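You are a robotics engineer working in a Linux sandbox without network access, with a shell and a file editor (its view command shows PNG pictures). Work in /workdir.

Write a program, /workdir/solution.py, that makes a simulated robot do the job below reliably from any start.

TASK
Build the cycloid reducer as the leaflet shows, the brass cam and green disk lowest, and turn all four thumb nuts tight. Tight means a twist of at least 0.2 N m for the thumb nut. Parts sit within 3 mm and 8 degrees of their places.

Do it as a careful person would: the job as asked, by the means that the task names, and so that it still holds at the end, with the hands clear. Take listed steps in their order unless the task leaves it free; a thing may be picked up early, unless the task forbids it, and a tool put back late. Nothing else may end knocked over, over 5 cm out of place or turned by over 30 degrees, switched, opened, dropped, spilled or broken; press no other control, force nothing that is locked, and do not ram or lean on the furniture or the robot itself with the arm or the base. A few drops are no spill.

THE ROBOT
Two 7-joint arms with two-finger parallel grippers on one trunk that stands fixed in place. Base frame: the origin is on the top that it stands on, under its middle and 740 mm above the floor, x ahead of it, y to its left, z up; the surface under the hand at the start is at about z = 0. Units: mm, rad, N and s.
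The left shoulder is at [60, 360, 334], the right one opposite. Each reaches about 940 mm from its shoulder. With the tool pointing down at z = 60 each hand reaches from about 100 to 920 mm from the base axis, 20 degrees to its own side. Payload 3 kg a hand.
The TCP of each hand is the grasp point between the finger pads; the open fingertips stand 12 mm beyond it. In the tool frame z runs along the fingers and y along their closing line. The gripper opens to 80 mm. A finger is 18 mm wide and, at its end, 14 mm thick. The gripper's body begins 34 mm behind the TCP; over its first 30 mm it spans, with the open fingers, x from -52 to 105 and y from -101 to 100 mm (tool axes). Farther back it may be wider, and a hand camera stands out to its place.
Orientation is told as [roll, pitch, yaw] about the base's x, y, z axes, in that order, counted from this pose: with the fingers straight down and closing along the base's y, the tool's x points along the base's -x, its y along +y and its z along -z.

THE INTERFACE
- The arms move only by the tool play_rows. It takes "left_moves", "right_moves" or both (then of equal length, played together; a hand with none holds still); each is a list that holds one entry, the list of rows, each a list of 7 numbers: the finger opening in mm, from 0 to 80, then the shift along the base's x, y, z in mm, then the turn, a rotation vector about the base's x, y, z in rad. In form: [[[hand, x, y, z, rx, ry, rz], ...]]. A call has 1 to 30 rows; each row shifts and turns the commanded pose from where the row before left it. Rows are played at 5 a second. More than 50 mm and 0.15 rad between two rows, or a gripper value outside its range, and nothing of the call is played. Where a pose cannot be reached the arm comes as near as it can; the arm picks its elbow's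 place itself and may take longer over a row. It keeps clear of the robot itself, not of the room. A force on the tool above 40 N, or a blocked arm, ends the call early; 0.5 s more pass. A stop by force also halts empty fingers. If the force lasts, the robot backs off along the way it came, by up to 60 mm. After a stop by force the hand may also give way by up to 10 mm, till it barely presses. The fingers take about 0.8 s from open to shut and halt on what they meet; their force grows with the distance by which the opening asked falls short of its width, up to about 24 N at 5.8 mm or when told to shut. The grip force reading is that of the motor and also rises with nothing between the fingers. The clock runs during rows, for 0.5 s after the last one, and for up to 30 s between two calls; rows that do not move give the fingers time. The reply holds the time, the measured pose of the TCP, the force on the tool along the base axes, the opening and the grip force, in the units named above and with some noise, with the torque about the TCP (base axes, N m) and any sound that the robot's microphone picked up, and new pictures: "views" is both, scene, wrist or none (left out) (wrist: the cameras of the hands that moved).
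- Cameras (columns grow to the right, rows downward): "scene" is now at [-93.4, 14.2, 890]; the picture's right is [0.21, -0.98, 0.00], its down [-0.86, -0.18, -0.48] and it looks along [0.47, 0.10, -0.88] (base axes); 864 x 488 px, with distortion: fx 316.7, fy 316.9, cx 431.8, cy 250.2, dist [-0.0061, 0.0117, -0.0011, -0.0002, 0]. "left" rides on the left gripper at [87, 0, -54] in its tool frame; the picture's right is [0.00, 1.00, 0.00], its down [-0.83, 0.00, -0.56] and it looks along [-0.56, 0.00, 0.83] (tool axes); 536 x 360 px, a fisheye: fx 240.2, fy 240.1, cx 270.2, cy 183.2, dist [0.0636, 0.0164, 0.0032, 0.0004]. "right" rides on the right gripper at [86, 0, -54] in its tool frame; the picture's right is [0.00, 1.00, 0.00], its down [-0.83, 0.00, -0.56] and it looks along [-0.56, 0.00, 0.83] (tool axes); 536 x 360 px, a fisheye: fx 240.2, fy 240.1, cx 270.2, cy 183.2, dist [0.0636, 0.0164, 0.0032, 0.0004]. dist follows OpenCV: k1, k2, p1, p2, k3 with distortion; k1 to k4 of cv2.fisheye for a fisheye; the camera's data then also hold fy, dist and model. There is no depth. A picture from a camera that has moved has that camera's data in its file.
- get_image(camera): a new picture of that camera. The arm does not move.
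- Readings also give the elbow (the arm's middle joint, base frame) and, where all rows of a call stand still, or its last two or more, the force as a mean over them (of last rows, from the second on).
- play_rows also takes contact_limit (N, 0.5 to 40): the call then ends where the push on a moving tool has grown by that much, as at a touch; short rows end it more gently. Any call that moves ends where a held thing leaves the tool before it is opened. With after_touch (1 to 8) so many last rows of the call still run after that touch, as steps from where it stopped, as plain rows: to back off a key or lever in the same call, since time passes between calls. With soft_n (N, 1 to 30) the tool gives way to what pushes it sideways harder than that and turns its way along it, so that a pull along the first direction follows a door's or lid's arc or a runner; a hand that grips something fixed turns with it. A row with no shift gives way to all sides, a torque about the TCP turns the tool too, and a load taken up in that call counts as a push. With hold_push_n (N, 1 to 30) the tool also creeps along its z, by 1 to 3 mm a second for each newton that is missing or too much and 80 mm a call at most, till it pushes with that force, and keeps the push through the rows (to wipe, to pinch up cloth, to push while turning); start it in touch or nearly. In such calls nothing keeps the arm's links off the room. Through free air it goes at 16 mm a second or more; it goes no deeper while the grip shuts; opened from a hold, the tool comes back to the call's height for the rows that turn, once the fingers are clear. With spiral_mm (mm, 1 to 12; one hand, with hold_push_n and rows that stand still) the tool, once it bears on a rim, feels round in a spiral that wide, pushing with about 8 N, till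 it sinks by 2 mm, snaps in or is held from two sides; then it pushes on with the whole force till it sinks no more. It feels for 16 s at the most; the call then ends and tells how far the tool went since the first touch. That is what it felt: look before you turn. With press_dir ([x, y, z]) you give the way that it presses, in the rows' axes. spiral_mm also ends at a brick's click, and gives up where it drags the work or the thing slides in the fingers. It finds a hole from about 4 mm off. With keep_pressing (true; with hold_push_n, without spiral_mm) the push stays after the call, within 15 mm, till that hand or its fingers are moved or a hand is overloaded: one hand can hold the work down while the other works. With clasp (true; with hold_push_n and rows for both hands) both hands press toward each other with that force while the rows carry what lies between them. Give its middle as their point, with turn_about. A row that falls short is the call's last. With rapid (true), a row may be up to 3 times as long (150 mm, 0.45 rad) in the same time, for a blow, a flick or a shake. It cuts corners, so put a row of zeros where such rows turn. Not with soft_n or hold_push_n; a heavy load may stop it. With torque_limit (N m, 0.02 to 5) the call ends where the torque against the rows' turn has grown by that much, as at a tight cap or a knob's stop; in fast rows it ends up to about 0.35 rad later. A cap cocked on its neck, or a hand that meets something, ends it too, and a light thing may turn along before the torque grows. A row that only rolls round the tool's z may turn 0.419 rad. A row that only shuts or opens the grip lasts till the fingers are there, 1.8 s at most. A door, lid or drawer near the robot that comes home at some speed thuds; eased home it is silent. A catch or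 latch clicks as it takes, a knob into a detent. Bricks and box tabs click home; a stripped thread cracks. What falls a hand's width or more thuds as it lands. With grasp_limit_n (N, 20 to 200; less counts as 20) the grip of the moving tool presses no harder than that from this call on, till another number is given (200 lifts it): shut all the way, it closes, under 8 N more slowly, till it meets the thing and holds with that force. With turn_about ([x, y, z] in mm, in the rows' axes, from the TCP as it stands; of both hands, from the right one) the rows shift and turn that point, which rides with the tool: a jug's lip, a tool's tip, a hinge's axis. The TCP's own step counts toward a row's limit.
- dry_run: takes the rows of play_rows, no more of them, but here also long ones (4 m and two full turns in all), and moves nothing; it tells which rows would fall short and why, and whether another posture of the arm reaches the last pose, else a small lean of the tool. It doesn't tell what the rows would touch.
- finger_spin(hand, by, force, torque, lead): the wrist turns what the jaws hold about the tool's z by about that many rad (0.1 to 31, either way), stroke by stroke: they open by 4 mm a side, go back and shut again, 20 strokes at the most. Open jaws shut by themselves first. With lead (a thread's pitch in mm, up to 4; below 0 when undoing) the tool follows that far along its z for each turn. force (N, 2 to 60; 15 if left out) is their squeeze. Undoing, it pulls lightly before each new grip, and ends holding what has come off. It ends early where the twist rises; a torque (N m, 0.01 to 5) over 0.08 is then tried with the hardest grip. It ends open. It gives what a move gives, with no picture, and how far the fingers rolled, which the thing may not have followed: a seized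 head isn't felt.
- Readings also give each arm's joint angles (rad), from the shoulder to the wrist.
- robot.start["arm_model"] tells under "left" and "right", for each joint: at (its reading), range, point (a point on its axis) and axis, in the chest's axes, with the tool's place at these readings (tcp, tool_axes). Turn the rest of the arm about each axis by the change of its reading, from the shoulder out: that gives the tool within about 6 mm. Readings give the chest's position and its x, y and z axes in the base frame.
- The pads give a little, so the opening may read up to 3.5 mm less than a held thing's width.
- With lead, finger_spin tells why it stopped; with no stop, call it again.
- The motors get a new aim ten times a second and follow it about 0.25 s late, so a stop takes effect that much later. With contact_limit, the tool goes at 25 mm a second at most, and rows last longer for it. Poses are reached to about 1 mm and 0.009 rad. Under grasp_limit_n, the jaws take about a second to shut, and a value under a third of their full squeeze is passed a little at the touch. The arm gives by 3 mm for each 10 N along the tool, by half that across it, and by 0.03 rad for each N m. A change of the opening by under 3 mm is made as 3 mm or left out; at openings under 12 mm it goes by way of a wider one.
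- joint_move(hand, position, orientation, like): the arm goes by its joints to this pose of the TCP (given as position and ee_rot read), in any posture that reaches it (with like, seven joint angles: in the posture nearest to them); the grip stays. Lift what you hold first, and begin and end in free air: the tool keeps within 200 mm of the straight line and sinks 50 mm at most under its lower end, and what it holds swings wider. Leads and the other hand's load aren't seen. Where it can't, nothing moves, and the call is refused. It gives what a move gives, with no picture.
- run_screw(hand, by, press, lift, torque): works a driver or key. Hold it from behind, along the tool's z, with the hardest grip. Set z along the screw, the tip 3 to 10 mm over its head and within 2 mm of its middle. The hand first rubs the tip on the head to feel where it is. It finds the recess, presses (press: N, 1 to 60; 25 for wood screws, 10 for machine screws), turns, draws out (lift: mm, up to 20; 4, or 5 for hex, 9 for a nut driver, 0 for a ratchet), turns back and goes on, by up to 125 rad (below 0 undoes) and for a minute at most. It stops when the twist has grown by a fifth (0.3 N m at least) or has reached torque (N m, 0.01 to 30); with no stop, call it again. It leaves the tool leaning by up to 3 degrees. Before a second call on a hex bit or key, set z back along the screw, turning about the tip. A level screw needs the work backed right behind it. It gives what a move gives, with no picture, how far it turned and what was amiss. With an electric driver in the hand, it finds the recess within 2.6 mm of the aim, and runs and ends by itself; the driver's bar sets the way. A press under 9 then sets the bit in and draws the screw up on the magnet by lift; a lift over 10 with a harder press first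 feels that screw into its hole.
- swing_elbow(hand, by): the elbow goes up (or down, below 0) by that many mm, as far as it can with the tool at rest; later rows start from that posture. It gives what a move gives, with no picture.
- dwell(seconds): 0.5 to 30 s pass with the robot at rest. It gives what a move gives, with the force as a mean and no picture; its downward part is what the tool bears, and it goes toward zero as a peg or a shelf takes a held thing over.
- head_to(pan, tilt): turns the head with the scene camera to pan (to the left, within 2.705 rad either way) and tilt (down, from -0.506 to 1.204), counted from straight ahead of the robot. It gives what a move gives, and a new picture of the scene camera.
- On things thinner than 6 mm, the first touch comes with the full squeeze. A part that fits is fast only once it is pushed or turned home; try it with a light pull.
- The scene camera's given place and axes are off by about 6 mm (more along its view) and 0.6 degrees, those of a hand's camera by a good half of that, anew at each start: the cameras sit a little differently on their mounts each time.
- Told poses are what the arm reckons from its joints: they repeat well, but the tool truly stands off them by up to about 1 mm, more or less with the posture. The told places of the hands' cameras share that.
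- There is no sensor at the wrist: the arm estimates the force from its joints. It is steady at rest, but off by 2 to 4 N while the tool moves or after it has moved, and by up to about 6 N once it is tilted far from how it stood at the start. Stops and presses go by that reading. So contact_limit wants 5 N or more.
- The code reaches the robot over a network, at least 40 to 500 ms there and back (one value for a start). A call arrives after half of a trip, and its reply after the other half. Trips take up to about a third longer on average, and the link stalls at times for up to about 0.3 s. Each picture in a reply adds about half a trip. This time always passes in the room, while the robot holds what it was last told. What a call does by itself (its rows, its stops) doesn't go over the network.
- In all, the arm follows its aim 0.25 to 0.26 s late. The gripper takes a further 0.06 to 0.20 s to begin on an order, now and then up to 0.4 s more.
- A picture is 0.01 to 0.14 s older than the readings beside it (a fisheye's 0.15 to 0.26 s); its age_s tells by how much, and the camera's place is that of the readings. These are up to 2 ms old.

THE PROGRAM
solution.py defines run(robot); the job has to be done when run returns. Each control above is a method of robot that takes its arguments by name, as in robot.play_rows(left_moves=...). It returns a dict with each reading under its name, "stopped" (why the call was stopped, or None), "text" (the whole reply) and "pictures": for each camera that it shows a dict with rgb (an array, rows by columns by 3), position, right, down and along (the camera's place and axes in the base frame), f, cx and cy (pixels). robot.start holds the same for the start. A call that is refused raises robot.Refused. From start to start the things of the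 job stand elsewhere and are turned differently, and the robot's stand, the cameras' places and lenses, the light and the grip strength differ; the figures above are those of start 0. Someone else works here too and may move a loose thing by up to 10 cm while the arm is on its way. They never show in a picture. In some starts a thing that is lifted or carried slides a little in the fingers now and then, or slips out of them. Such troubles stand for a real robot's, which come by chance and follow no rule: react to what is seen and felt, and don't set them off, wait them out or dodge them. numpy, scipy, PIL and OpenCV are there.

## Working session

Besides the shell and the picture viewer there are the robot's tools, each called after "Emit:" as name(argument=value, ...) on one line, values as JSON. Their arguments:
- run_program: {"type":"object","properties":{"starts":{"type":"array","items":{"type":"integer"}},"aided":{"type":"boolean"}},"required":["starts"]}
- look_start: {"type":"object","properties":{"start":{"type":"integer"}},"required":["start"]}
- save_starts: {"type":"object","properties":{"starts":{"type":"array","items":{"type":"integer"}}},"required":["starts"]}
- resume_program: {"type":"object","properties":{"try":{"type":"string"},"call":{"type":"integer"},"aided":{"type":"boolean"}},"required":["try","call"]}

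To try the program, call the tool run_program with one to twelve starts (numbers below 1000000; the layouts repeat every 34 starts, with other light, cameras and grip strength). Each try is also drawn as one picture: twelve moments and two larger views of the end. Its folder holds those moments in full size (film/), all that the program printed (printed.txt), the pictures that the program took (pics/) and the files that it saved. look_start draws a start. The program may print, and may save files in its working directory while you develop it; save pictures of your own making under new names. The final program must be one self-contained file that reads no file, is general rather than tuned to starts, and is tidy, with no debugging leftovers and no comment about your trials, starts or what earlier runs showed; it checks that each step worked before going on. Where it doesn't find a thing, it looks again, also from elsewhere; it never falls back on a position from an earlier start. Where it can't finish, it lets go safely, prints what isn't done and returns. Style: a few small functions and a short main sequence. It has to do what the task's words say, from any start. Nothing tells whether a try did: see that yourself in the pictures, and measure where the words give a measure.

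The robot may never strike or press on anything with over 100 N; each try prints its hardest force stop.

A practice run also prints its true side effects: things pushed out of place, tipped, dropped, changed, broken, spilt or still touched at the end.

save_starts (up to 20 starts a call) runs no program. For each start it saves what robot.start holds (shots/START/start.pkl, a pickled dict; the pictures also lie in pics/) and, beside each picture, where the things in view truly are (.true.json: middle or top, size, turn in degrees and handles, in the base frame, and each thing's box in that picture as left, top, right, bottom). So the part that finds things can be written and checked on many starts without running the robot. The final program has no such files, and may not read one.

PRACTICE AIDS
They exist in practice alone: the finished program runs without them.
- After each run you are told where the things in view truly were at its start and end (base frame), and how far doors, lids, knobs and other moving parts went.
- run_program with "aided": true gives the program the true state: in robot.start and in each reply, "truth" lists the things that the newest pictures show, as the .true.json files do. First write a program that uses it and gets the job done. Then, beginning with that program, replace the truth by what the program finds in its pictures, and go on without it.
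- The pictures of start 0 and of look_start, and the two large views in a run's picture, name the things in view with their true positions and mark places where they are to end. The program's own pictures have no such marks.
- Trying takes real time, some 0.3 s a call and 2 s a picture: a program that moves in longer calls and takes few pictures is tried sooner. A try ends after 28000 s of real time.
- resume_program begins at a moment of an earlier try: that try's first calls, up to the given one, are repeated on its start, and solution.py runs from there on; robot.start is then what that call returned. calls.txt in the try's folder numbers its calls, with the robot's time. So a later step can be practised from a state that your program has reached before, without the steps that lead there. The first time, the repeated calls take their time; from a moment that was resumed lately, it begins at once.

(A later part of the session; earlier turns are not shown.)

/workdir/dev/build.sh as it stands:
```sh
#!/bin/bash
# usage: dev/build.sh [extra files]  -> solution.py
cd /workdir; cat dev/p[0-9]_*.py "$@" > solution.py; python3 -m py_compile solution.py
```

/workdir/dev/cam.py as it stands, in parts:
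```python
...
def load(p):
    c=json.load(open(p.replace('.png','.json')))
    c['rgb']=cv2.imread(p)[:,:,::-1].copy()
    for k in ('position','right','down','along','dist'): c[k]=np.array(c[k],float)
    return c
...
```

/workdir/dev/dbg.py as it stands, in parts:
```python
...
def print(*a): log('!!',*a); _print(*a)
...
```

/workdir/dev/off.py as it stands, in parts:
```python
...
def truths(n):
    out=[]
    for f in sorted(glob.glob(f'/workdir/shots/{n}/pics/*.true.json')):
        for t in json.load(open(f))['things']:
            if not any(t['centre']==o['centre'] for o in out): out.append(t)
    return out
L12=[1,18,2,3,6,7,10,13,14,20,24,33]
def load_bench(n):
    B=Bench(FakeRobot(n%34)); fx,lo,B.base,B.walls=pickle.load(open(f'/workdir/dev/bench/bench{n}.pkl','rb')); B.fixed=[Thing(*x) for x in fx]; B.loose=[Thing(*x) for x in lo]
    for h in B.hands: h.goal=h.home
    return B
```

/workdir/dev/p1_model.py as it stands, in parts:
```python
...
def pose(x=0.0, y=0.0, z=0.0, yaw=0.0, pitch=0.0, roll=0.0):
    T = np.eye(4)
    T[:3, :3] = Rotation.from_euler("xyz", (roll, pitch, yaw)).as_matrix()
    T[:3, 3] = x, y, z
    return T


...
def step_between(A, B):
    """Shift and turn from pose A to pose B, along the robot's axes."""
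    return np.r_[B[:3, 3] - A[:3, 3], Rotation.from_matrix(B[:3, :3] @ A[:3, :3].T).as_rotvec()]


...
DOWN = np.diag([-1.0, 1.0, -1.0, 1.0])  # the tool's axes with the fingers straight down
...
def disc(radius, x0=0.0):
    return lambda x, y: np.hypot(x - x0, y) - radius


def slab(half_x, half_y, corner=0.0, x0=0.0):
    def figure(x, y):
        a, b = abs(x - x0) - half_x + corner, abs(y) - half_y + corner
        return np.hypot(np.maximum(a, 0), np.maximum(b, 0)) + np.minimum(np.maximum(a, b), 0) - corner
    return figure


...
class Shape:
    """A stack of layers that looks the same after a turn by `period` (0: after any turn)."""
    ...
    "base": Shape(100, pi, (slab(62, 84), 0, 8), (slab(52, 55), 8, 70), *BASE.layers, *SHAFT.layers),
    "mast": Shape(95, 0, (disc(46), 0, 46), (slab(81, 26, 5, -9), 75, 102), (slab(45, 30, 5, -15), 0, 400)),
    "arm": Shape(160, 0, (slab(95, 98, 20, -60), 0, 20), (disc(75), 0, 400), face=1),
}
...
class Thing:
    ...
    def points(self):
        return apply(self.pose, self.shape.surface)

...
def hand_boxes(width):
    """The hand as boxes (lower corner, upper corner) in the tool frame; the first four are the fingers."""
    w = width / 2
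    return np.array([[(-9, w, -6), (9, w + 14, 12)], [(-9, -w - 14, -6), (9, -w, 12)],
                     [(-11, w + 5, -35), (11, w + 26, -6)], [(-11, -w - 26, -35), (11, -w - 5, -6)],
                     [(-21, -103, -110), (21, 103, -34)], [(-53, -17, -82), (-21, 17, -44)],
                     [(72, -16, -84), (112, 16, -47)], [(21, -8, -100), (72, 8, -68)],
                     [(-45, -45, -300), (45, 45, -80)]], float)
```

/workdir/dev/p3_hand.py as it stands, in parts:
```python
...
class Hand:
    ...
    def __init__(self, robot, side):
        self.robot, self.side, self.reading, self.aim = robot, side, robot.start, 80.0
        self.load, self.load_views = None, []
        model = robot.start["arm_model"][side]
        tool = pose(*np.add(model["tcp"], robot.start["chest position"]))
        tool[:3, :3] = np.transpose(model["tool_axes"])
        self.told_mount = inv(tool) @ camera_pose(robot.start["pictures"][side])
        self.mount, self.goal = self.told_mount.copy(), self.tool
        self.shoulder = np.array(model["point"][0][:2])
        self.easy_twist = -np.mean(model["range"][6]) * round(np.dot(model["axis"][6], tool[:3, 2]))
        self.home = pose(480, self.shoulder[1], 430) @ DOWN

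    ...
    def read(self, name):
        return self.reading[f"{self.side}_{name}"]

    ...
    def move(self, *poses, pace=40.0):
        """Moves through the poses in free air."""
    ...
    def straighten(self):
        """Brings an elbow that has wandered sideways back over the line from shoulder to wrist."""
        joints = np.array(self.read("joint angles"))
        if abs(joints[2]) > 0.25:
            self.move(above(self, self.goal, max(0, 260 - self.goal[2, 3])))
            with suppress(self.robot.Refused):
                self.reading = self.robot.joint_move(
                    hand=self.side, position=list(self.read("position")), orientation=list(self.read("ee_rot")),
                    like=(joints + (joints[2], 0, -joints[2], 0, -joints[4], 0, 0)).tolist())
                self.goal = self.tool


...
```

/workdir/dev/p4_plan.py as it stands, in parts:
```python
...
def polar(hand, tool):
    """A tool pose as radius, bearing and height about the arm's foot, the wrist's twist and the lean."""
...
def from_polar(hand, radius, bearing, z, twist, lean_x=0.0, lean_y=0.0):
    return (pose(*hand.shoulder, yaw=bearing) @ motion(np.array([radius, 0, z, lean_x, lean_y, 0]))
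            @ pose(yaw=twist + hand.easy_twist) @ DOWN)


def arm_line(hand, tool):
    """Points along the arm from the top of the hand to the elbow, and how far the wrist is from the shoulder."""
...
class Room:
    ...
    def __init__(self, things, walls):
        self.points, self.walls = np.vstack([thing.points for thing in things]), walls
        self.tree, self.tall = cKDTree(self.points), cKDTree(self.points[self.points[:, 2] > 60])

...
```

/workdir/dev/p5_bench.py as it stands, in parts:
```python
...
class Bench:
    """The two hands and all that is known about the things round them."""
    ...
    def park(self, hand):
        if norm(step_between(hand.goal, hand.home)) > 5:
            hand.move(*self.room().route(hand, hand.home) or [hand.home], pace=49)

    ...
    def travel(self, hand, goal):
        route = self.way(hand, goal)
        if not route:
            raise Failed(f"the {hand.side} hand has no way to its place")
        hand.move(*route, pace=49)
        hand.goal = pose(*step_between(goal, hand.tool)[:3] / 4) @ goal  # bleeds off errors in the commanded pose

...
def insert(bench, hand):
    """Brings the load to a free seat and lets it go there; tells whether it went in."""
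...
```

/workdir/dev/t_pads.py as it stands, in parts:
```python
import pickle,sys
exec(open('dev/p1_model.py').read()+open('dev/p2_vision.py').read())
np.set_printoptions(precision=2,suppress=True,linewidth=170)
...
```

```bash
cd /workdir; ls runs; cat dev/sheet.py; ls runs/032_start0 runs/006*/pics runs/007*/pics | head -80; grep -v "pic " runs/032_start0/log.txt | tail -60 | cut -c1-220
```

```text
002_start1
004_start0
005_start0
006_start0
007_start0
008_start0
009_start0
010_start0
011_start0
012_start0
013_start0
014_start7
015_start7
016_start0
017_start0
018_start0
019_start0
020_start0
021_start0
022_start0
023_start0
024_start0
025_start0
026_start0
027_start0
028_start0
029_start1
029_start18
030_start1
030_start10
030_start13
030_start14
030_start18
030_start2
030_start20
030_start24
030_start3
030_start33
030_start6
030_start7
031_start3
032_start0
import cv2,glob,sys,numpy as np
# sheet.py run first last cols [scale] [x0 y0 x1 y1]
fs=sorted(glob.glob(f'runs/{sys.argv[1]}*/pics/*.png')); fs=[f for f in fs if 'scene' not in f]
a,b,c=map(int,sys.argv[2:5]); fs=fs[a:b or None]; k=float(sys.argv[5]) if len(sys.argv)>5 else 1
box=list(map(int,sys.argv[6:10])) or [0,0,536,360]
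ims=[cv2.resize(np.clip(cv2.imread(f)[box[1]:box[3],box[0]:box[2]]*1.3,0,255).astype('uint8'),None,fx=k,fy=k,interpolation=cv2.INTER_CUBIC) for f in fs]
for i,f in zip(ims,fs): cv2.putText(i,f.split('/')[-1][:-4],(5,15),0,.5,(0,255,255),1)
while len(ims)%c: ims.append(ims[0]*0)
cv2.imwrite('pics/a.png',np.vstack([np.hstack(ims[i:i+c]) for i in range(0,len(ims),c)]))
runs/006_start0/pics:
000_left.json
000_left.png
000_right.json
000_right.png
000_scene.json
000_scene.png
005_left.json
005_left.png
006_left.json
006_left.png
011_left.json
011_left.png
015_left.json
015_left.png
018_left.json
018_left.png
022_left.json
022_left.png
024_left.json
024_left.png
026_scene.json
026_scene.png

runs/007_start0/pics:
000_left.json
000_left.png
000_right.json
000_right.png
000_scene.json
000_scene.png
003_right.json
003_right.png
005_right.json
005_right.png
006_right.json
006_right.png
007_right.json
007_right.png
009_right.json
009_right.png
010_right.json
010_right.png
011_right.json
011_right.png
013_right.json
013_right.png
014_right.json
014_right.png
016_right.json
016_right.png
017_right.json
017_right.png
023_left.json
023_left.png
024_left.json
024_left.png
025_left.json
025_left.png
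027_left.json
027_left.png
028_left.json
028_left.png
029_left.json
029_left.png
031_left.json
031_left.png
032_left.json
032_left.png
033_left.json
033_left.png
035_left.json
035_left.png
036_left.json
036_left.png

runs/032_start0:
calls.txt
film
film.png
    best_of check_seat green disk [0]/9
    fit check_seat green disk 0.93 [-0.2  0.5 -0.2 -0.5 -0.2 -0.5] at [ 310.7  145.8   77.9]
  > install STEEL CAM call 320
  > grasp right steel cam [ 477.5  192.2    0. ] polar [692.3  52.9  14.5 106.6   0.   -0. ] call 324
    fit confirm<grasp steel cam 0.90 [ 0.5 -0.2  0.  -0.  -0.   2.6] at [ 478.5  193.2    0. ]
    fit confirm<grasp steel cam 0.82 [ 0.3 -0.2 -0.   0.   0.   2.5] at [478.2 193.2  -0. ]
    feel_to [ 0.5 -0.3  0.6 -0.1  0.1  0.3] r [ 478.7  192.9   15.1] F [ 0.  -0.3  0.5] w 43.2 q3 0.133 
    grip  r [ 478.7  193.    15.2] F [-0.2  0.   0.9] w 28.9 q3 0.134 
    fit inspect steel cam 0.87 [ 0.1  0.3 -0.3  0.8  0.7 -0.2] at [-0.3  0.  15.5]
    best_of inspect steel cam [38]/79
    fit inspect steel cam 0.86 [-0.1 -0.1 -0.   0.   0.3  0.3] at [-0.3 -0.1 15.6]
    fit inspect steel cam 0.85 [ 0.1  0.1 -0.1 -0.7 -0.9  0.4] at [-0.4 -0.  15.7]
    best_of inspect steel cam [42]/79
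    fit inspect steel cam 0.84 [ 0.2 -0.  -0.2 -0.2 -0.5  0.1] at [-0.6  0.1 15.9]
    fit inspect steel cam 0.92 [ 0.1 -0.1 -0.1 -0.3 -0.3  0.1] at [-0.7  0.1 15.9]
    best_of inspect steel cam [40]/79
    fit inspect steel cam 0.89 [ 0.2 -0.1 -0.1 -0.2 -0.2 -0. ] at [-0.9  0.1 16. ]
    fit true_seat BASE 0.83 [-0.4  0.2  0.1 -0.   0.3  0.1] at [309.6 149.7  -0.1]
    feel_to [ 0.   0.1 -0.2  0.2 -0.3 -0. ] r [ 309.7  152.3  102.8] F [ 0.6  0.2  0.5] w 28.9 q3 -0.272 
    best_of check_seat steel cam [0]/5
    fit check_seat steel cam 0.93 [-0.   0.1 -0.1 -0.7 -0.8 -0.6] at [ 309.9  152.7   86.8]
  > install YELLOW DISK call 348
    joint_move right [1.112, 0.148, 0.002, 2.07, 0.007, 0.937, 0.346] None
  > grasp right yellow disk [244. 390.  -0.] polar [741.9  76.6  17.   36.5   0.   -0. ] call 352
    reaches NO travel [ 232.6  361.6  117. ] fall short: row 15 (row 15: the arm would meet the other arm; short by 13.0 mm and 0.087 rad; no clear posture reaches t r [ 311.   151.   259.7] F [ 0.3 -0.8  0.4] w 37.7 q3 
!! Trying again: the right hand has no way to its place.
  > grasp right yellow disk [244. 390.  -0.] polar [741.9  76.6  17.   36.5   0.   -0. ] call 355
    reaches NO travel [ 232.6  361.6  117. ] fall short: row 15 (row 15: the arm would meet the other arm; short by 13.0 mm and 0.087 rad; no clear posture reaches t r [ 311.   151.   259.7] F [ 0.3 -0.8  0.4] w 37.7 q3 
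!! Trying again: the right hand has no way to its place.
  > grasp right yellow disk [244. 390.  -0.] polar [741.9  76.6  17.   36.5   0.   -0. ] call 358
    reaches NO travel [ 232.6  361.6  117. ] fall short: row 15 (row 15: the arm would meet the other arm; short by 13.0 mm and 0.087 rad; no clear posture reaches t r [ 311.   151.   259.7] F [ 0.3 -0.8  0.4] w 37.7 q3 
!! Trying again: the right hand has no way to its place.
  > grasp right yellow disk [244. 390.  -0.] polar [741.9  76.6  17.   36.5   0.   -0. ] call 361
    reaches NO travel [ 232.6  361.6  117. ] fall short: row 15 (row 15: the arm would meet the other arm; short by 13.0 mm and 0.087 rad; no clear posture reaches t r [ 311.   151.   259.7] F [ 0.3 -0.8  0.4] w 37.7 q3 
!! Trying again: the right hand has no way to its place.
  > grasp right yellow disk [244. 390.  -0.] polar [741.9  76.6  17.   36.5   0.   -0. ] call 364
    reaches NO travel [ 232.6  361.6  117. ] fall short: row 15 (row 15: the arm would meet the other arm; short by 13.0 mm and 0.087 rad; no clear posture reaches t r [ 311.   151.   259.7] F [ 0.3 -0.8  0.4] w 37.7 q3 
!! Trying again: the right hand has no way to its place.
  > grasp right yellow disk [244. 390.  -0.] polar [741.9  76.6  17.   36.5   0.   -0. ] call 367
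    reaches NO travel [ 232.6  361.6  117. ] fall short: row 15 (row 15: the arm would meet the other arm; short by 13.0 mm and 0.087 rad; no clear posture reaches t r [ 311.   151.   259.7] F [ 0.3 -0.8  0.4] w 37.7 q3 
!! Trying again: the right hand has no way to its place.
  > grasp right yellow disk [244. 390.  -0.] polar [741.9  76.6  17.   36.5   0.   -0. ] call 370
    reaches NO travel [ 232.6  361.6  117. ] fall short: row 15 (row 15: the arm would meet the other arm; short by 13.0 mm and 0.087 rad; no clear posture reaches t r [ 311.   151.   259.7] F [ 0.3 -0.8  0.4] w 37.7 q3 
!! Trying again: the right hand has no way to its place.
  > grasp right yellow disk [244. 390.  -0.] polar [741.9  76.6  17.   36.5   0.   -0. ] call 373
    reaches NO travel [ 232.6  361.6  117. ] fall short: row 15 (row 15: the arm would meet the other arm; short by 13.0 mm and 0.087 rad; no clear posture reaches t r [ 311.   151.   259.7] F [ 0.3 -0.8  0.4] w 37.7 q3 
!! Trying again: the right hand has no way to its place.
  > grasp right yellow disk [244. 390.  -0.] polar [741.9  76.6  17.   36.5   0.   -0. ] call 376
    reaches NO travel [ 232.6  361.6  117. ] fall short: row 15 (row 15: the arm would meet the other arm; short by 13.0 mm and 0.087 rad; no clear posture reaches t r [ 311.   151.   259.7] F [ 0.3 -0.8  0.4] w 37.7 q3 
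!! Trying again: the right hand has no way to its place.
  > grasp right yellow disk [244. 390.  -0.] polar [741.9  76.6  17.   36.5   0.   -0. ] call 379
    reaches NO travel [ 232.6  361.6  117. ] fall short: row 15 (row 15: the arm would meet the other arm; short by 13.0 mm and 0.087 rad; no clear posture reaches t r [ 311.   151.   259.7] F [ 0.3 -0.8  0.4] w 37.7 q3 
!! Trying again: the right hand has no way to its place.
  > grasp right yellow disk [244. 390.  -0.] polar [741.9  76.6  17.   36.5   0.   -0. ] call 382
    reaches NO travel [ 232.6  361.6  117. ] fall short: row 15 (row 15: the arm would meet the other arm; short by 13.0 mm and 0.087 rad; no clear posture reaches t r [ 311.   151.   259.7] F [ 0.3 -0.8  0.4] w 37.7 q3 
!! Trying again: the right hand has no way to its place.
  > grasp right yellow disk [244. 390.  -0.] polar [741.9  76.6  17.   36.5   0.   -0. ] call 385
    reaches NO travel [ 232.6  361.6  117. ] fall short: row 15 (row 15: the arm would meet the other arm; short by 13.0 mm and 0.087 rad; no clear posture reaches t r [ 311.   151.   259.7] F [ 0.3 -0.8  0.4] w 37.7 q3 
!! Trying again: the right hand has no way to its place.
!! Not done: the yellow disk did not go in.
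```

View /workdir/start0/pics/000_scene.png

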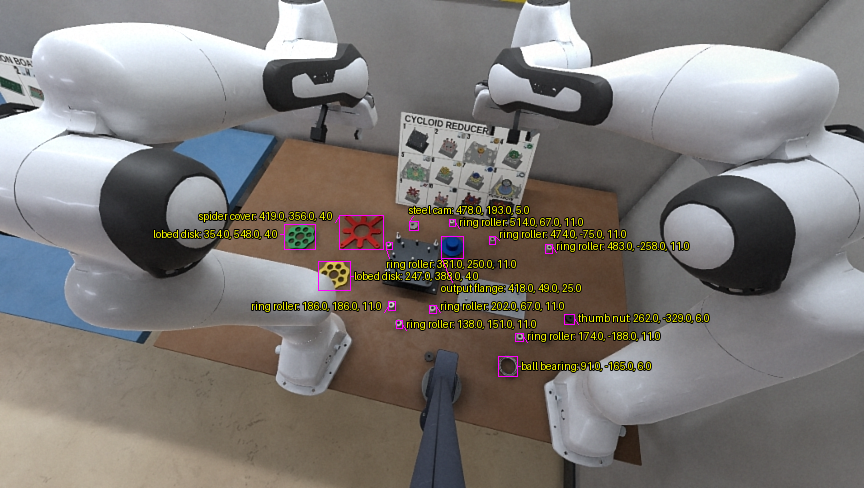

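```bash
cd /workdir/dev; cat > t_all.py <<'E'
from off import *
for n in range(34):
    tr=truths(n); out=[]
    for t in tr:
        c=np.array(t['centre']); r=[norm(c[:2]-(60,s*360)) for s in (1,-1)]
        if min(r)<310 and max(r)>700 or 'disk' in t['name'] and min(r)<310: out.append(f"{t['name'].split()[-1]}({c[0]:.0f},{c[1]:.0f})r{min(r):.0f}/{max(r):.0f}")
    print(n,len(tr),' '.join(out))
print(truths(0)[0]); print(sorted(set(t['name'] for n in range(34) for t in truths(n))))
E
python3 t_all.py; ls /workdir/runs/032_start0; cat /workdir/runs/030_start3/printed.txt | head -40 | cut -c1-200
```

```text
0 16 cam(202,590)r270/961 disk(247,388)r189/771 nut(262,-329)r204/718
1 16 cam(260,540)r269/922 disk(30,558)r200/918 cam(319,411)r264/813
2 16 roller(198,-550)r235/920 disk(134,167)r207/532
3 16 cam(326,288)r276/700 disk(195,330)r138/703
4 16 roller(282,-313)r227/709 disk(272,575)r302/959
5 16 cam(258,372)r198/758 cam(199,353)r139/726 disk(249,536)r258/916 flange(291,-337)r232/734
6 16 disk(213,462)r184/836 bearing(300,-418)r247/814
7 16 roller(301,-507)r282/900 roller(132,-458)r122/821 roller(294,-315)r238/714 disk(174,84)r299/458
8 16 roller(284,-530)r281/918 roller(180,-371)r121/741 disk(265,319)r209/709 disk(77,178)r183/538
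9 16 roller(364,-348)r304/771 disk(90,176)r186/537 nut(253,-343)r194/729
10 16 roller(188,-361)r128/732 disk(214,220)r208/600 disk(169,496)r174/863
11 16 roller(265,-360)r205/749 disk(199,430)r156/802
12 16 
13 16 roller(165,-402)r113/769 disk(82,-115)r246/476 disk(104,120)r244/482
14 16 roller(294,-390)r236/786 roller(268,-342)r209/732 disk(157,223)r168/591 nut(160,-453)r137/819
15 16 cam(252,340)r193/726 disk(298,213)r280/620
16 16 disk(251,341)r192/727
17 16 roller(329,-290)r278/703 cam(342,449)r296/857 disk(212,310)r160/687 disk(251,586)r296/965 nut(288,-340)r229/736
18 16 roller(321,-412)r266/815 roller(302,-316)r246/718 roller(153,-508)r175/873 disk(82,-143)r218/503 disk(133,150)r222/515
19 16 roller(274,-366)r214/757 disk(288,254)r251/655 disk(250,525)r252/905
20 16 roller(228,-386)r170/765 roller(181,-471)r164/840 roller(337,-457)r293/863 disk(155,202)r184/570 nut(286,-540)r289/928
21 16 roller(353,-302)r299/724 disk(207,529)r224/901
22 16 roller(238,-337)r179/719 disk(219,258)r189/638
23 16 roller(305,-427)r254/824 disk(209,248)r186/626 disk(221,470)r195/845
24 16 disk(236,323)r180/705 disk(158,551)r215/916
25 16 disk(148,180)r200/547 disk(205,467)r180/840
26 16 roller(302,-415)r248/812 nut(301,-496)r277/889
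27 16 disk(150,112)r264/481
28 16 roller(326,-331)r268/740 disk(235,372)r175/753 cam(362,382)r303/801 disk(328,504)r304/905
29 16 disk(105,167)r198/529 disk(254,483)r230/865
30 16 disk(153,175)r207/543 disk(242,451)r203/831
31 16 roller(213,-578)r266/950 disk(167,196)r196/566
32 16 roller(318,-294)r266/703 disk(215,466)r188/840 bearing(309,-373)r249/774
33 16 roller(284,-307)r230/704 disk(212,184)r233/565 disk(26,171)r192/532
{'name': 'ring roller', 'centre': [474.0, -75.0, 11.0], 'size': [18.0, 18.0, 22.0], 'yaw': -143.0, 'tilt': 0, 'foot_top_z': [0.0, 22.0], 'box': [43, 96, 58, 110]}
['ball bearing', 'brass cam', 'lobed disk', 'output flange', 'ring roller', 'spider cover', 'steel cam', 'thumb nut']
calls.txt
film
film.png
log.txt
pics
printed.txt
solution.py
0.9 0.3 0.5 1.0   he [-1.39 -0.16  4.14 -0.36  0.67 -0.93] [ 83.33  -1.41 -49.95] [310.68 150.66  -0.05   0.     0.     1.29] 2.5784612345176856 0.9921875
0.9 TRAVEL right [311.86 150.13 167.61] [ 20.34 -19.53   0.89  -0.01   0.01   0.06] None
0.3 0.3 0.9   he [ 1.9  -0.17 -5.71  0.44 -0.28  0.05] [ 90.05   1.7  -58.43] [309.7  150.14  -0.17   0.     0.    -1.46] 2.708822238662152 0.9869791666666666
TRAVEL right [ 480. -360.  430.] [ 17.3   56.3  -35.9    0.05   0.04   0.02] stopped in row 17 (right hand): the arm was blocked (forearm on something outside); the commanded pose is now the measured 
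```

```bash
cd /workdir; tail -3 runs/032_start0/printed.txt | cut -c1-200; head -5 runs/032_start0/calls.txt | cut -c1-200; sed -n '100,135p' runs/032_start0/calls.txt | cut -c1-160; tail -2 runs/032_start0/calls.txt | cut -c1-200; ls runs/032_start0/pics/*.png | wc -l; nproc; free -g; python3 dev/sheet.py 006 2 0 3 1
```

```text
Trying again: the right hand has no way to its place.
Not done: the yellow disk did not go in.
calls 387 cpu 68
1 2.9 s play_rows
2 3.0 s dry_run
3 5.7 s play_rows
4 6.7 s play_rows
5 6.8 s dry_run
100 191.5 s play_rows
101 192.8 s play_rows
102 193.8 s play_rows
103 195.8 s play_rows
104 197.3 s joint_move
105 197.4 s dry_run
106 197.6 s dry_run
107 197.7 s dry_run
108 197.8 s dry_run
109 202.4 s play_rows
110 202.5 s dry_run
111 206.2 s play_rows
112 207.2 s play_rows
113 214.2 s play_rows
114 214.3 s dry_run
115 214.4 s dry_run
116 214.5 s dry_run
117 221.1 s play_rows
118 223.9 s play_rows
119 224.9 s play_rows
120 226.3 s play_rows
121 227.2 s play_rows
122 228.5 s play_rows
123 230.2 s play_rows
124 231.7 s play_rows
125 233.3 s play_rows
126 234.3 s play_rows
127 235.0 s dry_run
128 235.1 s dry_run
129 237.8 s play_rows
130 238.7 s play_rows
131 240.2 s play_rows
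132 242.2 s play_rows
133 243.8 s play_rows
134 245.3 s play_rows
135 246.3 s play_rows
386 589.8 s dry_run
387 594.2 s play_rows
82
2
               total        used        free      shared  buff/cache   available
Mem:               3           0           3           0           0           3
Swap:              0           0           0
```

View /workdir/pics/a.png

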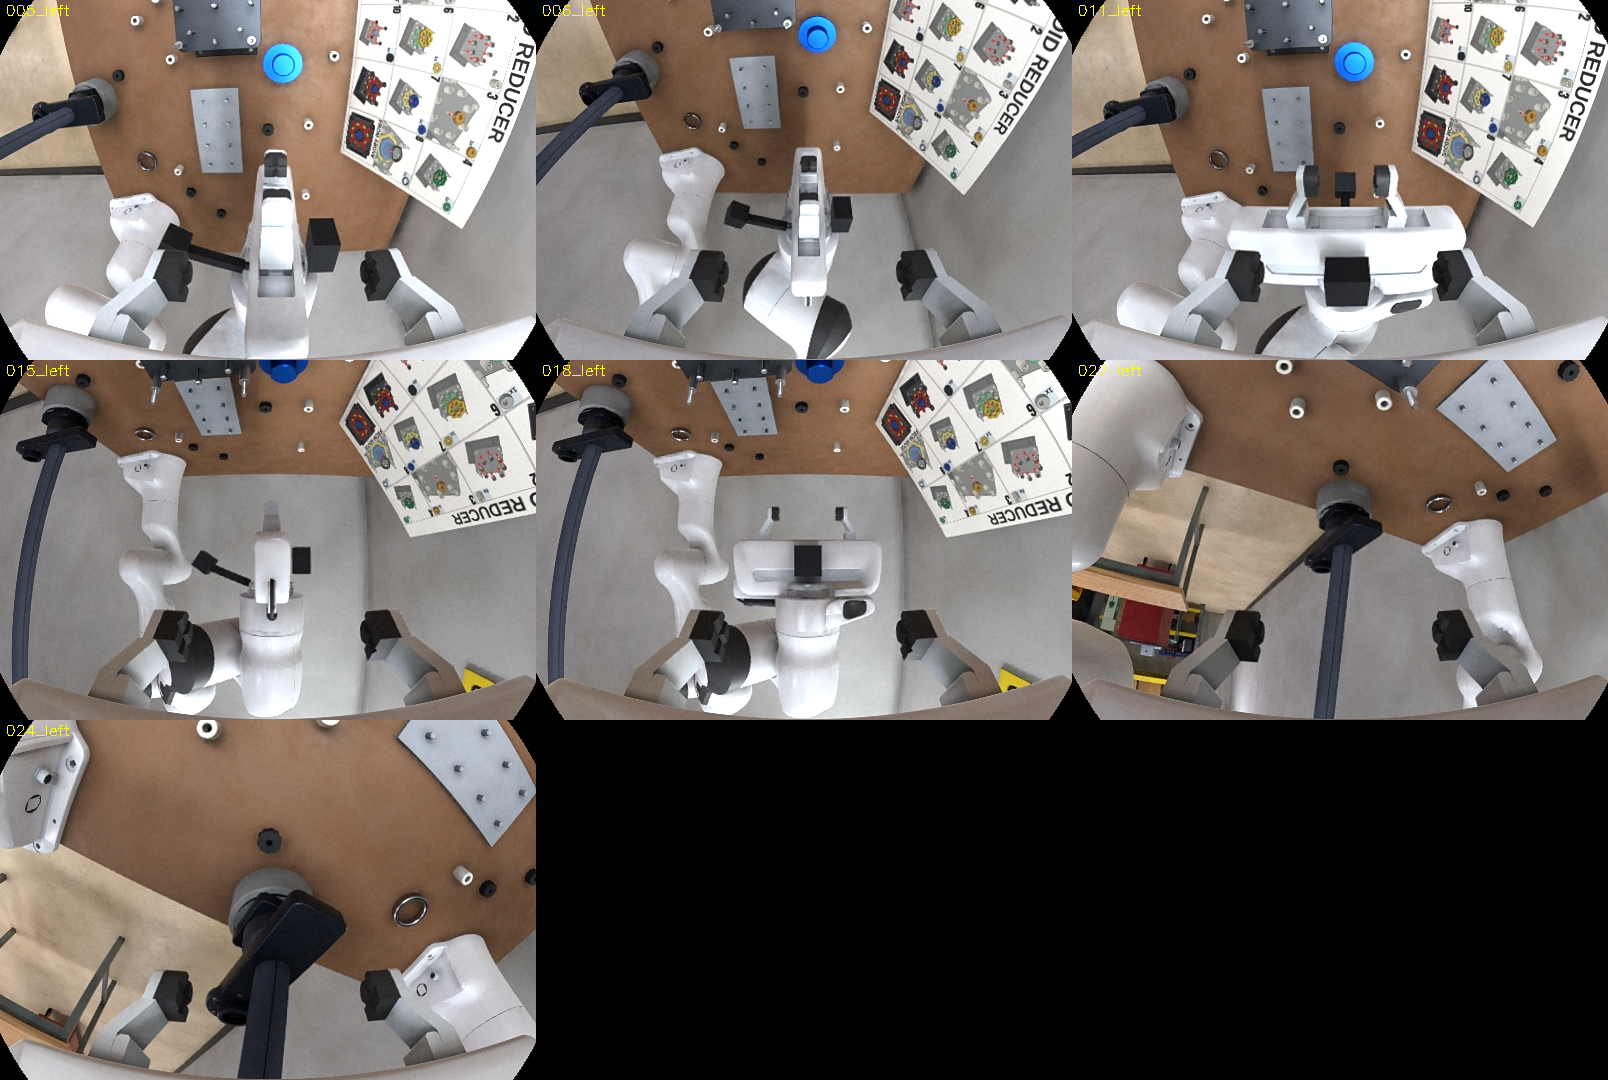

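```bash
cd /workdir; mkdir -p dev/old/v1 && cp dev/p*.py dev/dbg.py dev/old/v1/; python3 - <<'E'
import re
def sub(f,a,b):
    s=open(f).read(); assert s.count(a)==1,(f,a,s.count(a)); open(f,'w').write(s.replace(a,b))
f='dev/p1_model.py'
sub(f,'''    "mast": Shape(95, 0, (disc(46), 0, 46), (slab(81, 26, 5, -9), 75, 102), (slab(45, 30, 5, -15), 0, 400)),
    "arm": Shape(160, 0, (slab(95, 98, 20, -60), 0, 20), (disc(75), 0, 400), face=1),''',
'''    "mast": Shape(95, 0, (disc(48), 0, 46), (disc(33), 46, 85), (slab(81, 25, 5, -9), 85, 102), (disc(21, -3), 102, 400)),
    "arm": Shape(160, 0, (slab(95, 98, 20, -60), 0, 20), (disc(72), 0, 55), (disc(62), 55, 400)),''')
sub(f,'''[(-21, -103, -110), (21, 103, -34)]''','''[(-21, -103, -135), (21, 103, -34)]''')
sub(f,'''[(-45, -45, -300), (45, 45, -80)]''','''[(-44, -32, -300), (44, 32, -90)]''')
f='dev/p3_hand.py'
sub(f,"self.home = pose(480, self.shoulder[1], 430) @ DOWN","self.home = pose(420, self.shoulder[1], 560) @ DOWN")
sub(f,"        if abs(joints[2]) > 0.25:\n","        if norm(self.read(\"elbow\") - arm_line(self, self.tool)[0][-1]) > 80:\n")
f='dev/p4_plan.py'
sub(f,"self.tree, self.tall = cKDTree(self.points), cKDTree(self.points[self.points[:, 2] > 60])","self.tall = cKDTree(self.points[self.points[:, 2] > 60])")
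E
python3 - <<'E'
import pickle,numpy as np
s=pickle.load(open('/workdir/shots/0/start.pkl','rb'))
for k in ('left','right'): print(k,np.round(s['arm_model'][k]['range'],2).tolist(),s['arm_model'][k]['at'])
E
cat > dev/x9.py <<'E'

def run(robot):
    import re
    bench = Bench(robot); L,R=bench.hands
    for h in bench.hands: bench.park(h); print(h.side,h.read('position'),h.read('joint angles'),h.read('elbow'),arm_line(h,h.tool)[0][-1].round())
    def scan(h,x,y,z):
        tw=np.arange(2.8,-2.9,-.2); r,b=polar(h,pose(x,y,z)@DOWN)[:2]; out=''
        P=[from_polar(h,r,b,z,t) for t in tw]
        rows=[[39.,*step_between(A,B).tolist()] for A,B in zip([h.goal]+P,P)]
        t=robot.dry_run(**{f'{h.side}_moves':[rows]})['text']
        return t
    for far,near in ((L,R),(R,L)):
        sg=np.sign(near.shoulder[1])
        T=pose(330,sg*120,200)@DOWN; r,b=polar(far,T)[:2]
        bench.travel(far,from_polar(far,r,b,200,0)); far.move(from_polar(far,r,b,200,1.4),from_polar(far,r,b,200,2.8))
        for bearing,rad,z in ((0,360,560),(-sg*.6,360,560),(sg*.5,360,560),(0,300,640)):
            near.move(from_polar(near,rad,bearing,z,polar(near,near.goal)[3]))
            for x,y in ((203,257),(203,220),(240,257),(270,257)):
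                t=scan(far,x,sg*y,119); print(far.side,bearing,rad,z,x,y,t[:330])
        near.move(near.home); bench.park(far)
E
dev/build.sh dev/x9.py
```

```text
left [[-2.86, 2.86], [-1.73, 1.73], [-2.86, 2.86], [0.1, 3.04], [-2.86, 2.86], [-0.58, 3.12], [-3.65, 2.08]] [-0.02618, -0.36826, 0.00122, 2.40821, -0.00035, 1.10026, -0.02513]
right [[-2.86, 2.86], [-1.73, 1.73], [-2.86, 2.86], [0.1, 3.04], [-2.86, 2.86], [-0.58, 3.12], [-3.65, 2.08]] [0.46164, 0.14713, 0.08762, 1.81811, -0.01396, 1.17705, 0.55362]
```

Emit:
run_program(starts=[18], aided=true)

```text
start 18: the program ran to its end; ended at 86 s after 53 calls; force stops 0; side effects: none; picture: runs/033_start18/film.png
truly, at the start (base frame, mm): ring roller middle [334.0, -738.0, 11.0], turned 133.0 degrees; ring roller middle [321.0, -412.0, 11.0], turned 50.0 degrees; ring roller middle [302.0, -316.0, 11.0], turned 158.0 degrees; ring roller middle [469.0, -474.0, 11.0], turned 16.0 degrees; ring roller middle [377.0, -580.0, 11.0], turned -107.0 degrees; ring roller middle [141.0, -232.0, 11.0], turned -75.0 degrees; ring roller middle [469.0, -368.0, 11.0], turned -163.0 degrees; ring roller middle [153.0, -508.0, 11.0], turned -111.0 degrees; brass cam middle [400.0, 211.0, 5.0], turned -1.0 degrees; lobed disk middle [82.0, -143.0, 4.0], turned -77.0 degrees; steel cam middle [392.0, -304.0, 5.0], turned -155.0 degrees; lobed disk middle [133.0, 150.0, 4.0], turned -146.0 degrees; output flange middle [492.0, -621.0, 25.0], turned -175.0 degrees; ball bearing middle [173.0, -298.0, 6.0], turned 119.0 degrees; spider cover middle [334.0, 7.0, 4.0], turned 159.0 degrees; thumb nut middle [443.0, -539.0, 6.0], turned -52.0 degrees
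truly, at the end (base frame, mm): ring roller middle [334.0, -738.0, 11.0], turned 133.0 degrees; ring roller middle [321.0, -412.0, 11.0], turned 50.0 degrees; ring roller middle [302.0, -316.0, 11.0], turned 158.0 degrees; ring roller middle [469.0, -474.0, 11.0], turned 16.0 degrees; ring roller middle [377.0, -580.0, 11.0], turned -107.0 degrees; ring roller middle [141.0, -232.0, 11.0], turned -75.0 degrees; ring roller middle [469.0, -368.0, 11.0], turned -163.0 degrees; ring roller middle [153.0, -508.0, 11.0], turned -111.0 degrees; brass cam middle [400.0, 211.0, 5.0], turned -1.0 degrees; lobed disk middle [82.0, -143.0, 4.0], turned -77.0 degrees; steel cam middle [392.0, -304.0, 5.0], turned -155.0 degrees; lobed disk middle [133.0, 150.0, 4.0], turned -146.0 degrees; output flange middle [492.0, -621.0, 25.0], turned -175.0 degrees; ball bearing middle [173.0, -298.0, 6.0], turned 119.0 degrees; spider cover middle [334.0, 7.0, 4.0], turned 159.0 degrees; thumb nut middle [443.0, -539.0, 6.0], turned -52.0 degrees
25, 26, 27, 28, 29 (row 1: the arm would meet the other arm; short by 39.0 mm and 0.052 rad; no clear posture reaches the last pose from here; it does with the tool turned by [-0.436, -0.279, 0.0] rad about the 
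left -0.5 360 560 203 220 every row is in reach
left -0.5 360 560 240 257 left hand would fall short: row 1, 2, 3, 4 (row 1: the arm would meet the other arm; short by 29.0 mm and 0.035 rad; another posture of the arm reaches the last pose)
left -0.5 360 560 270 257 left hand would fall short: row 1, 2 (row 1: the arm would meet the other arm; short by 19.0 mm and 0.017 rad; another posture of the arm reaches the last pose)
left 0 300 640 203 257 left hand would fall short: row 1, 2, 3, 4, 5 (row 1: the arm would meet the other arm; short by 41.0 mm and 0.052 rad; another posture of the arm reaches the last pose)
left 0 300 640 203 220 every row is in reach
left 0 300 640 240 257 left hand would fall short: row 1, 2, 3 (row 1: the arm would meet the other arm; short by 30.0 mm and 0.035 rad; another posture of the arm reaches the last pose)
left 0 300 640 270 257 left hand would fall short: row 1, 2 (row 1: the arm would meet the other arm; short by 9.0 mm and 0.017 rad; another posture of the arm reaches the last pose)
right 0 360 560 203 257 right hand would fall short: row 29 (row 29: the arm would meet the other arm; short by 0.0 mm and 0.209 rad; another posture of the arm reaches the last pose)
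right 0 360 560 203 220 every row is in reach
right 0 360 560 240 257 every row is in reach
right 0 360 560 270 257 every row is in reach
right -0.6 360 560 203 257 right hand would fall short: row 28, 29 (row 28: the arm would meet the other arm; short by 0.0 mm and 0.052 rad; no clear posture reaches the last pose from here; it does with the tool turned by [-0.035, 0.262, 0.0] rad about the base axes)
right -0.6 360 560 203 220 every row is in reach
right -0.6 360 560 240 257 every row is in reach
right -0.6 360 560 270 257 every row is in reach
right 0.5 360 560 203 257 every row is in reach
right 0.5 360 560 203 220 every row is in reach
right 0.5 360 560 240 257 every row is in reach
right 0.5 360 560 270 257 every row is in reach
right 0 300 640 203 257 right hand would fall short: row 29 (row 29: the arm would meet the other arm; short by 0.0 mm and 0.192 rad; another posture of the arm reaches the last pose)
right 0 300 640 203 220 every row is in reach
right 0 300 640 240 257 every row is in reach
right 0 300 640 270 257 every row is in reach
```

```bash
cd /workdir; head -14 runs/033_start18/printed.txt | cut -c1-230; python3 - <<'E'
import sys; sys.path.insert(0,'/workdir/dev')
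from off import *
for n in L12:
    B=load_bench(n); print(n,B.base[:2,3],B.walls)
E
```

```text
left [419.8, 359.7, 559.3] [0.23, -0.581, -0.152, 2.037, -0.084, 1.679, 0.094] [-39.9, 396.1, 642.9] [-42. 360. 645.]
right [419.5, -360.0, 559.7] [-0.449, -0.607, 0.293, 2.032, 0.164, 1.696, -0.188] [-34.0, -288.0, 639.0] [ -42. -360.  645.]
left 0 360 560 203 257 left hand would fall short: row 1, 2, 3, 4, 5 (row 1: the arm would meet the other arm; short by 41.0 mm and 0.052 rad; another posture of the arm reaches the last pose)
left 0 360 560 203 220 every row is in reach
left 0 360 560 240 257 left hand would fall short: row 1, 2, 3 (row 1: the arm would meet the other arm; short by 30.0 mm and 0.035 rad; another posture of the arm reaches the last pose)
left 0 360 560 270 257 left hand would fall short: row 1, 2 (row 1: the arm would meet the other arm; short by 11.0 mm and 0.017 rad; another posture of the arm reaches the last pose)
left 0.6 360 560 203 257 left hand would fall short: row 1, 2, 3, 4 (row 1: the arm would meet the other arm; short by 31.0 mm and 0.035 rad; another posture of the arm reaches the last pose)
left 0.6 360 560 203 220 every row is in reach
left 0.6 360 560 240 257 left hand would fall short: row 1, 2 (row 1: the arm would meet the other arm; short by 17.0 mm and 0.017 rad; another posture of the arm reaches the last pose)
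left 0.6 360 560 270 257 every row is in reach
left -0.5 360 560 203 257 left hand would fall short: row 1, 2, 3, 4, 5, 6, 7, 8, 9, 10, 11, 12, 13, 14, 15, 16, 17, 18, 19, 20, 21, 22, 23, 24, 25, 26, 27, 28, 29 (row 1: the arm would meet the other arm; short by 39.0 mm and 0.0
left -0.5 360 560 203 220 every row is in reach
left -0.5 360 560 240 257 left hand would fall short: row 1, 2, 3, 4 (row 1: the arm would meet the other arm; short by 29.0 mm and 0.035 rad; another posture of the arm reaches the last pose)
left -0.5 360 560 270 257 left hand would fall short: row 1, 2 (row 1: the arm would meet the other arm; short by 19.0 mm and 0.017 rad; another posture of the arm reaches the last pose)
1 [260.87 199.27] (np.float64(762.0), np.float64(-569.1214526868238))
18 [ 260.26 -199.3 ] (np.float64(765.0), np.float64(-956.8133018275937))
2 [ 308.77 -149.85] (np.float64(816.0), np.float64(-920.9369873675796))
3 [310.68 150.66] (np.float64(813.0), np.float64(-618.8258611761396))
6 [310.32  50.79] (np.float64(813.0), np.float64(-716.798021461695))
7 [ 310.07 -150.39] (np.float64(810.0), np.float64(-912.6031176894776))
10 [259.2    1.07] (np.float64(765.0), np.float64(-769.321834910349))
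13 [ 308.98 -149.98] (np.float64(813.0), np.float64(-917.5625926661382))
14 [309.62 -48.1 ] (np.float64(810.0), np.float64(-813.2017691295189))
20 [ 310.3  -150.65] (np.float64(813.0), np.float64(-911.7436530997052))
24 [309.01 150.87] (np.float64(813.0), np.float64(-617.8940474785942))
33 [260.83 -99.18] (np.float64(765.0), np.float64(-862.4512453892078))
```

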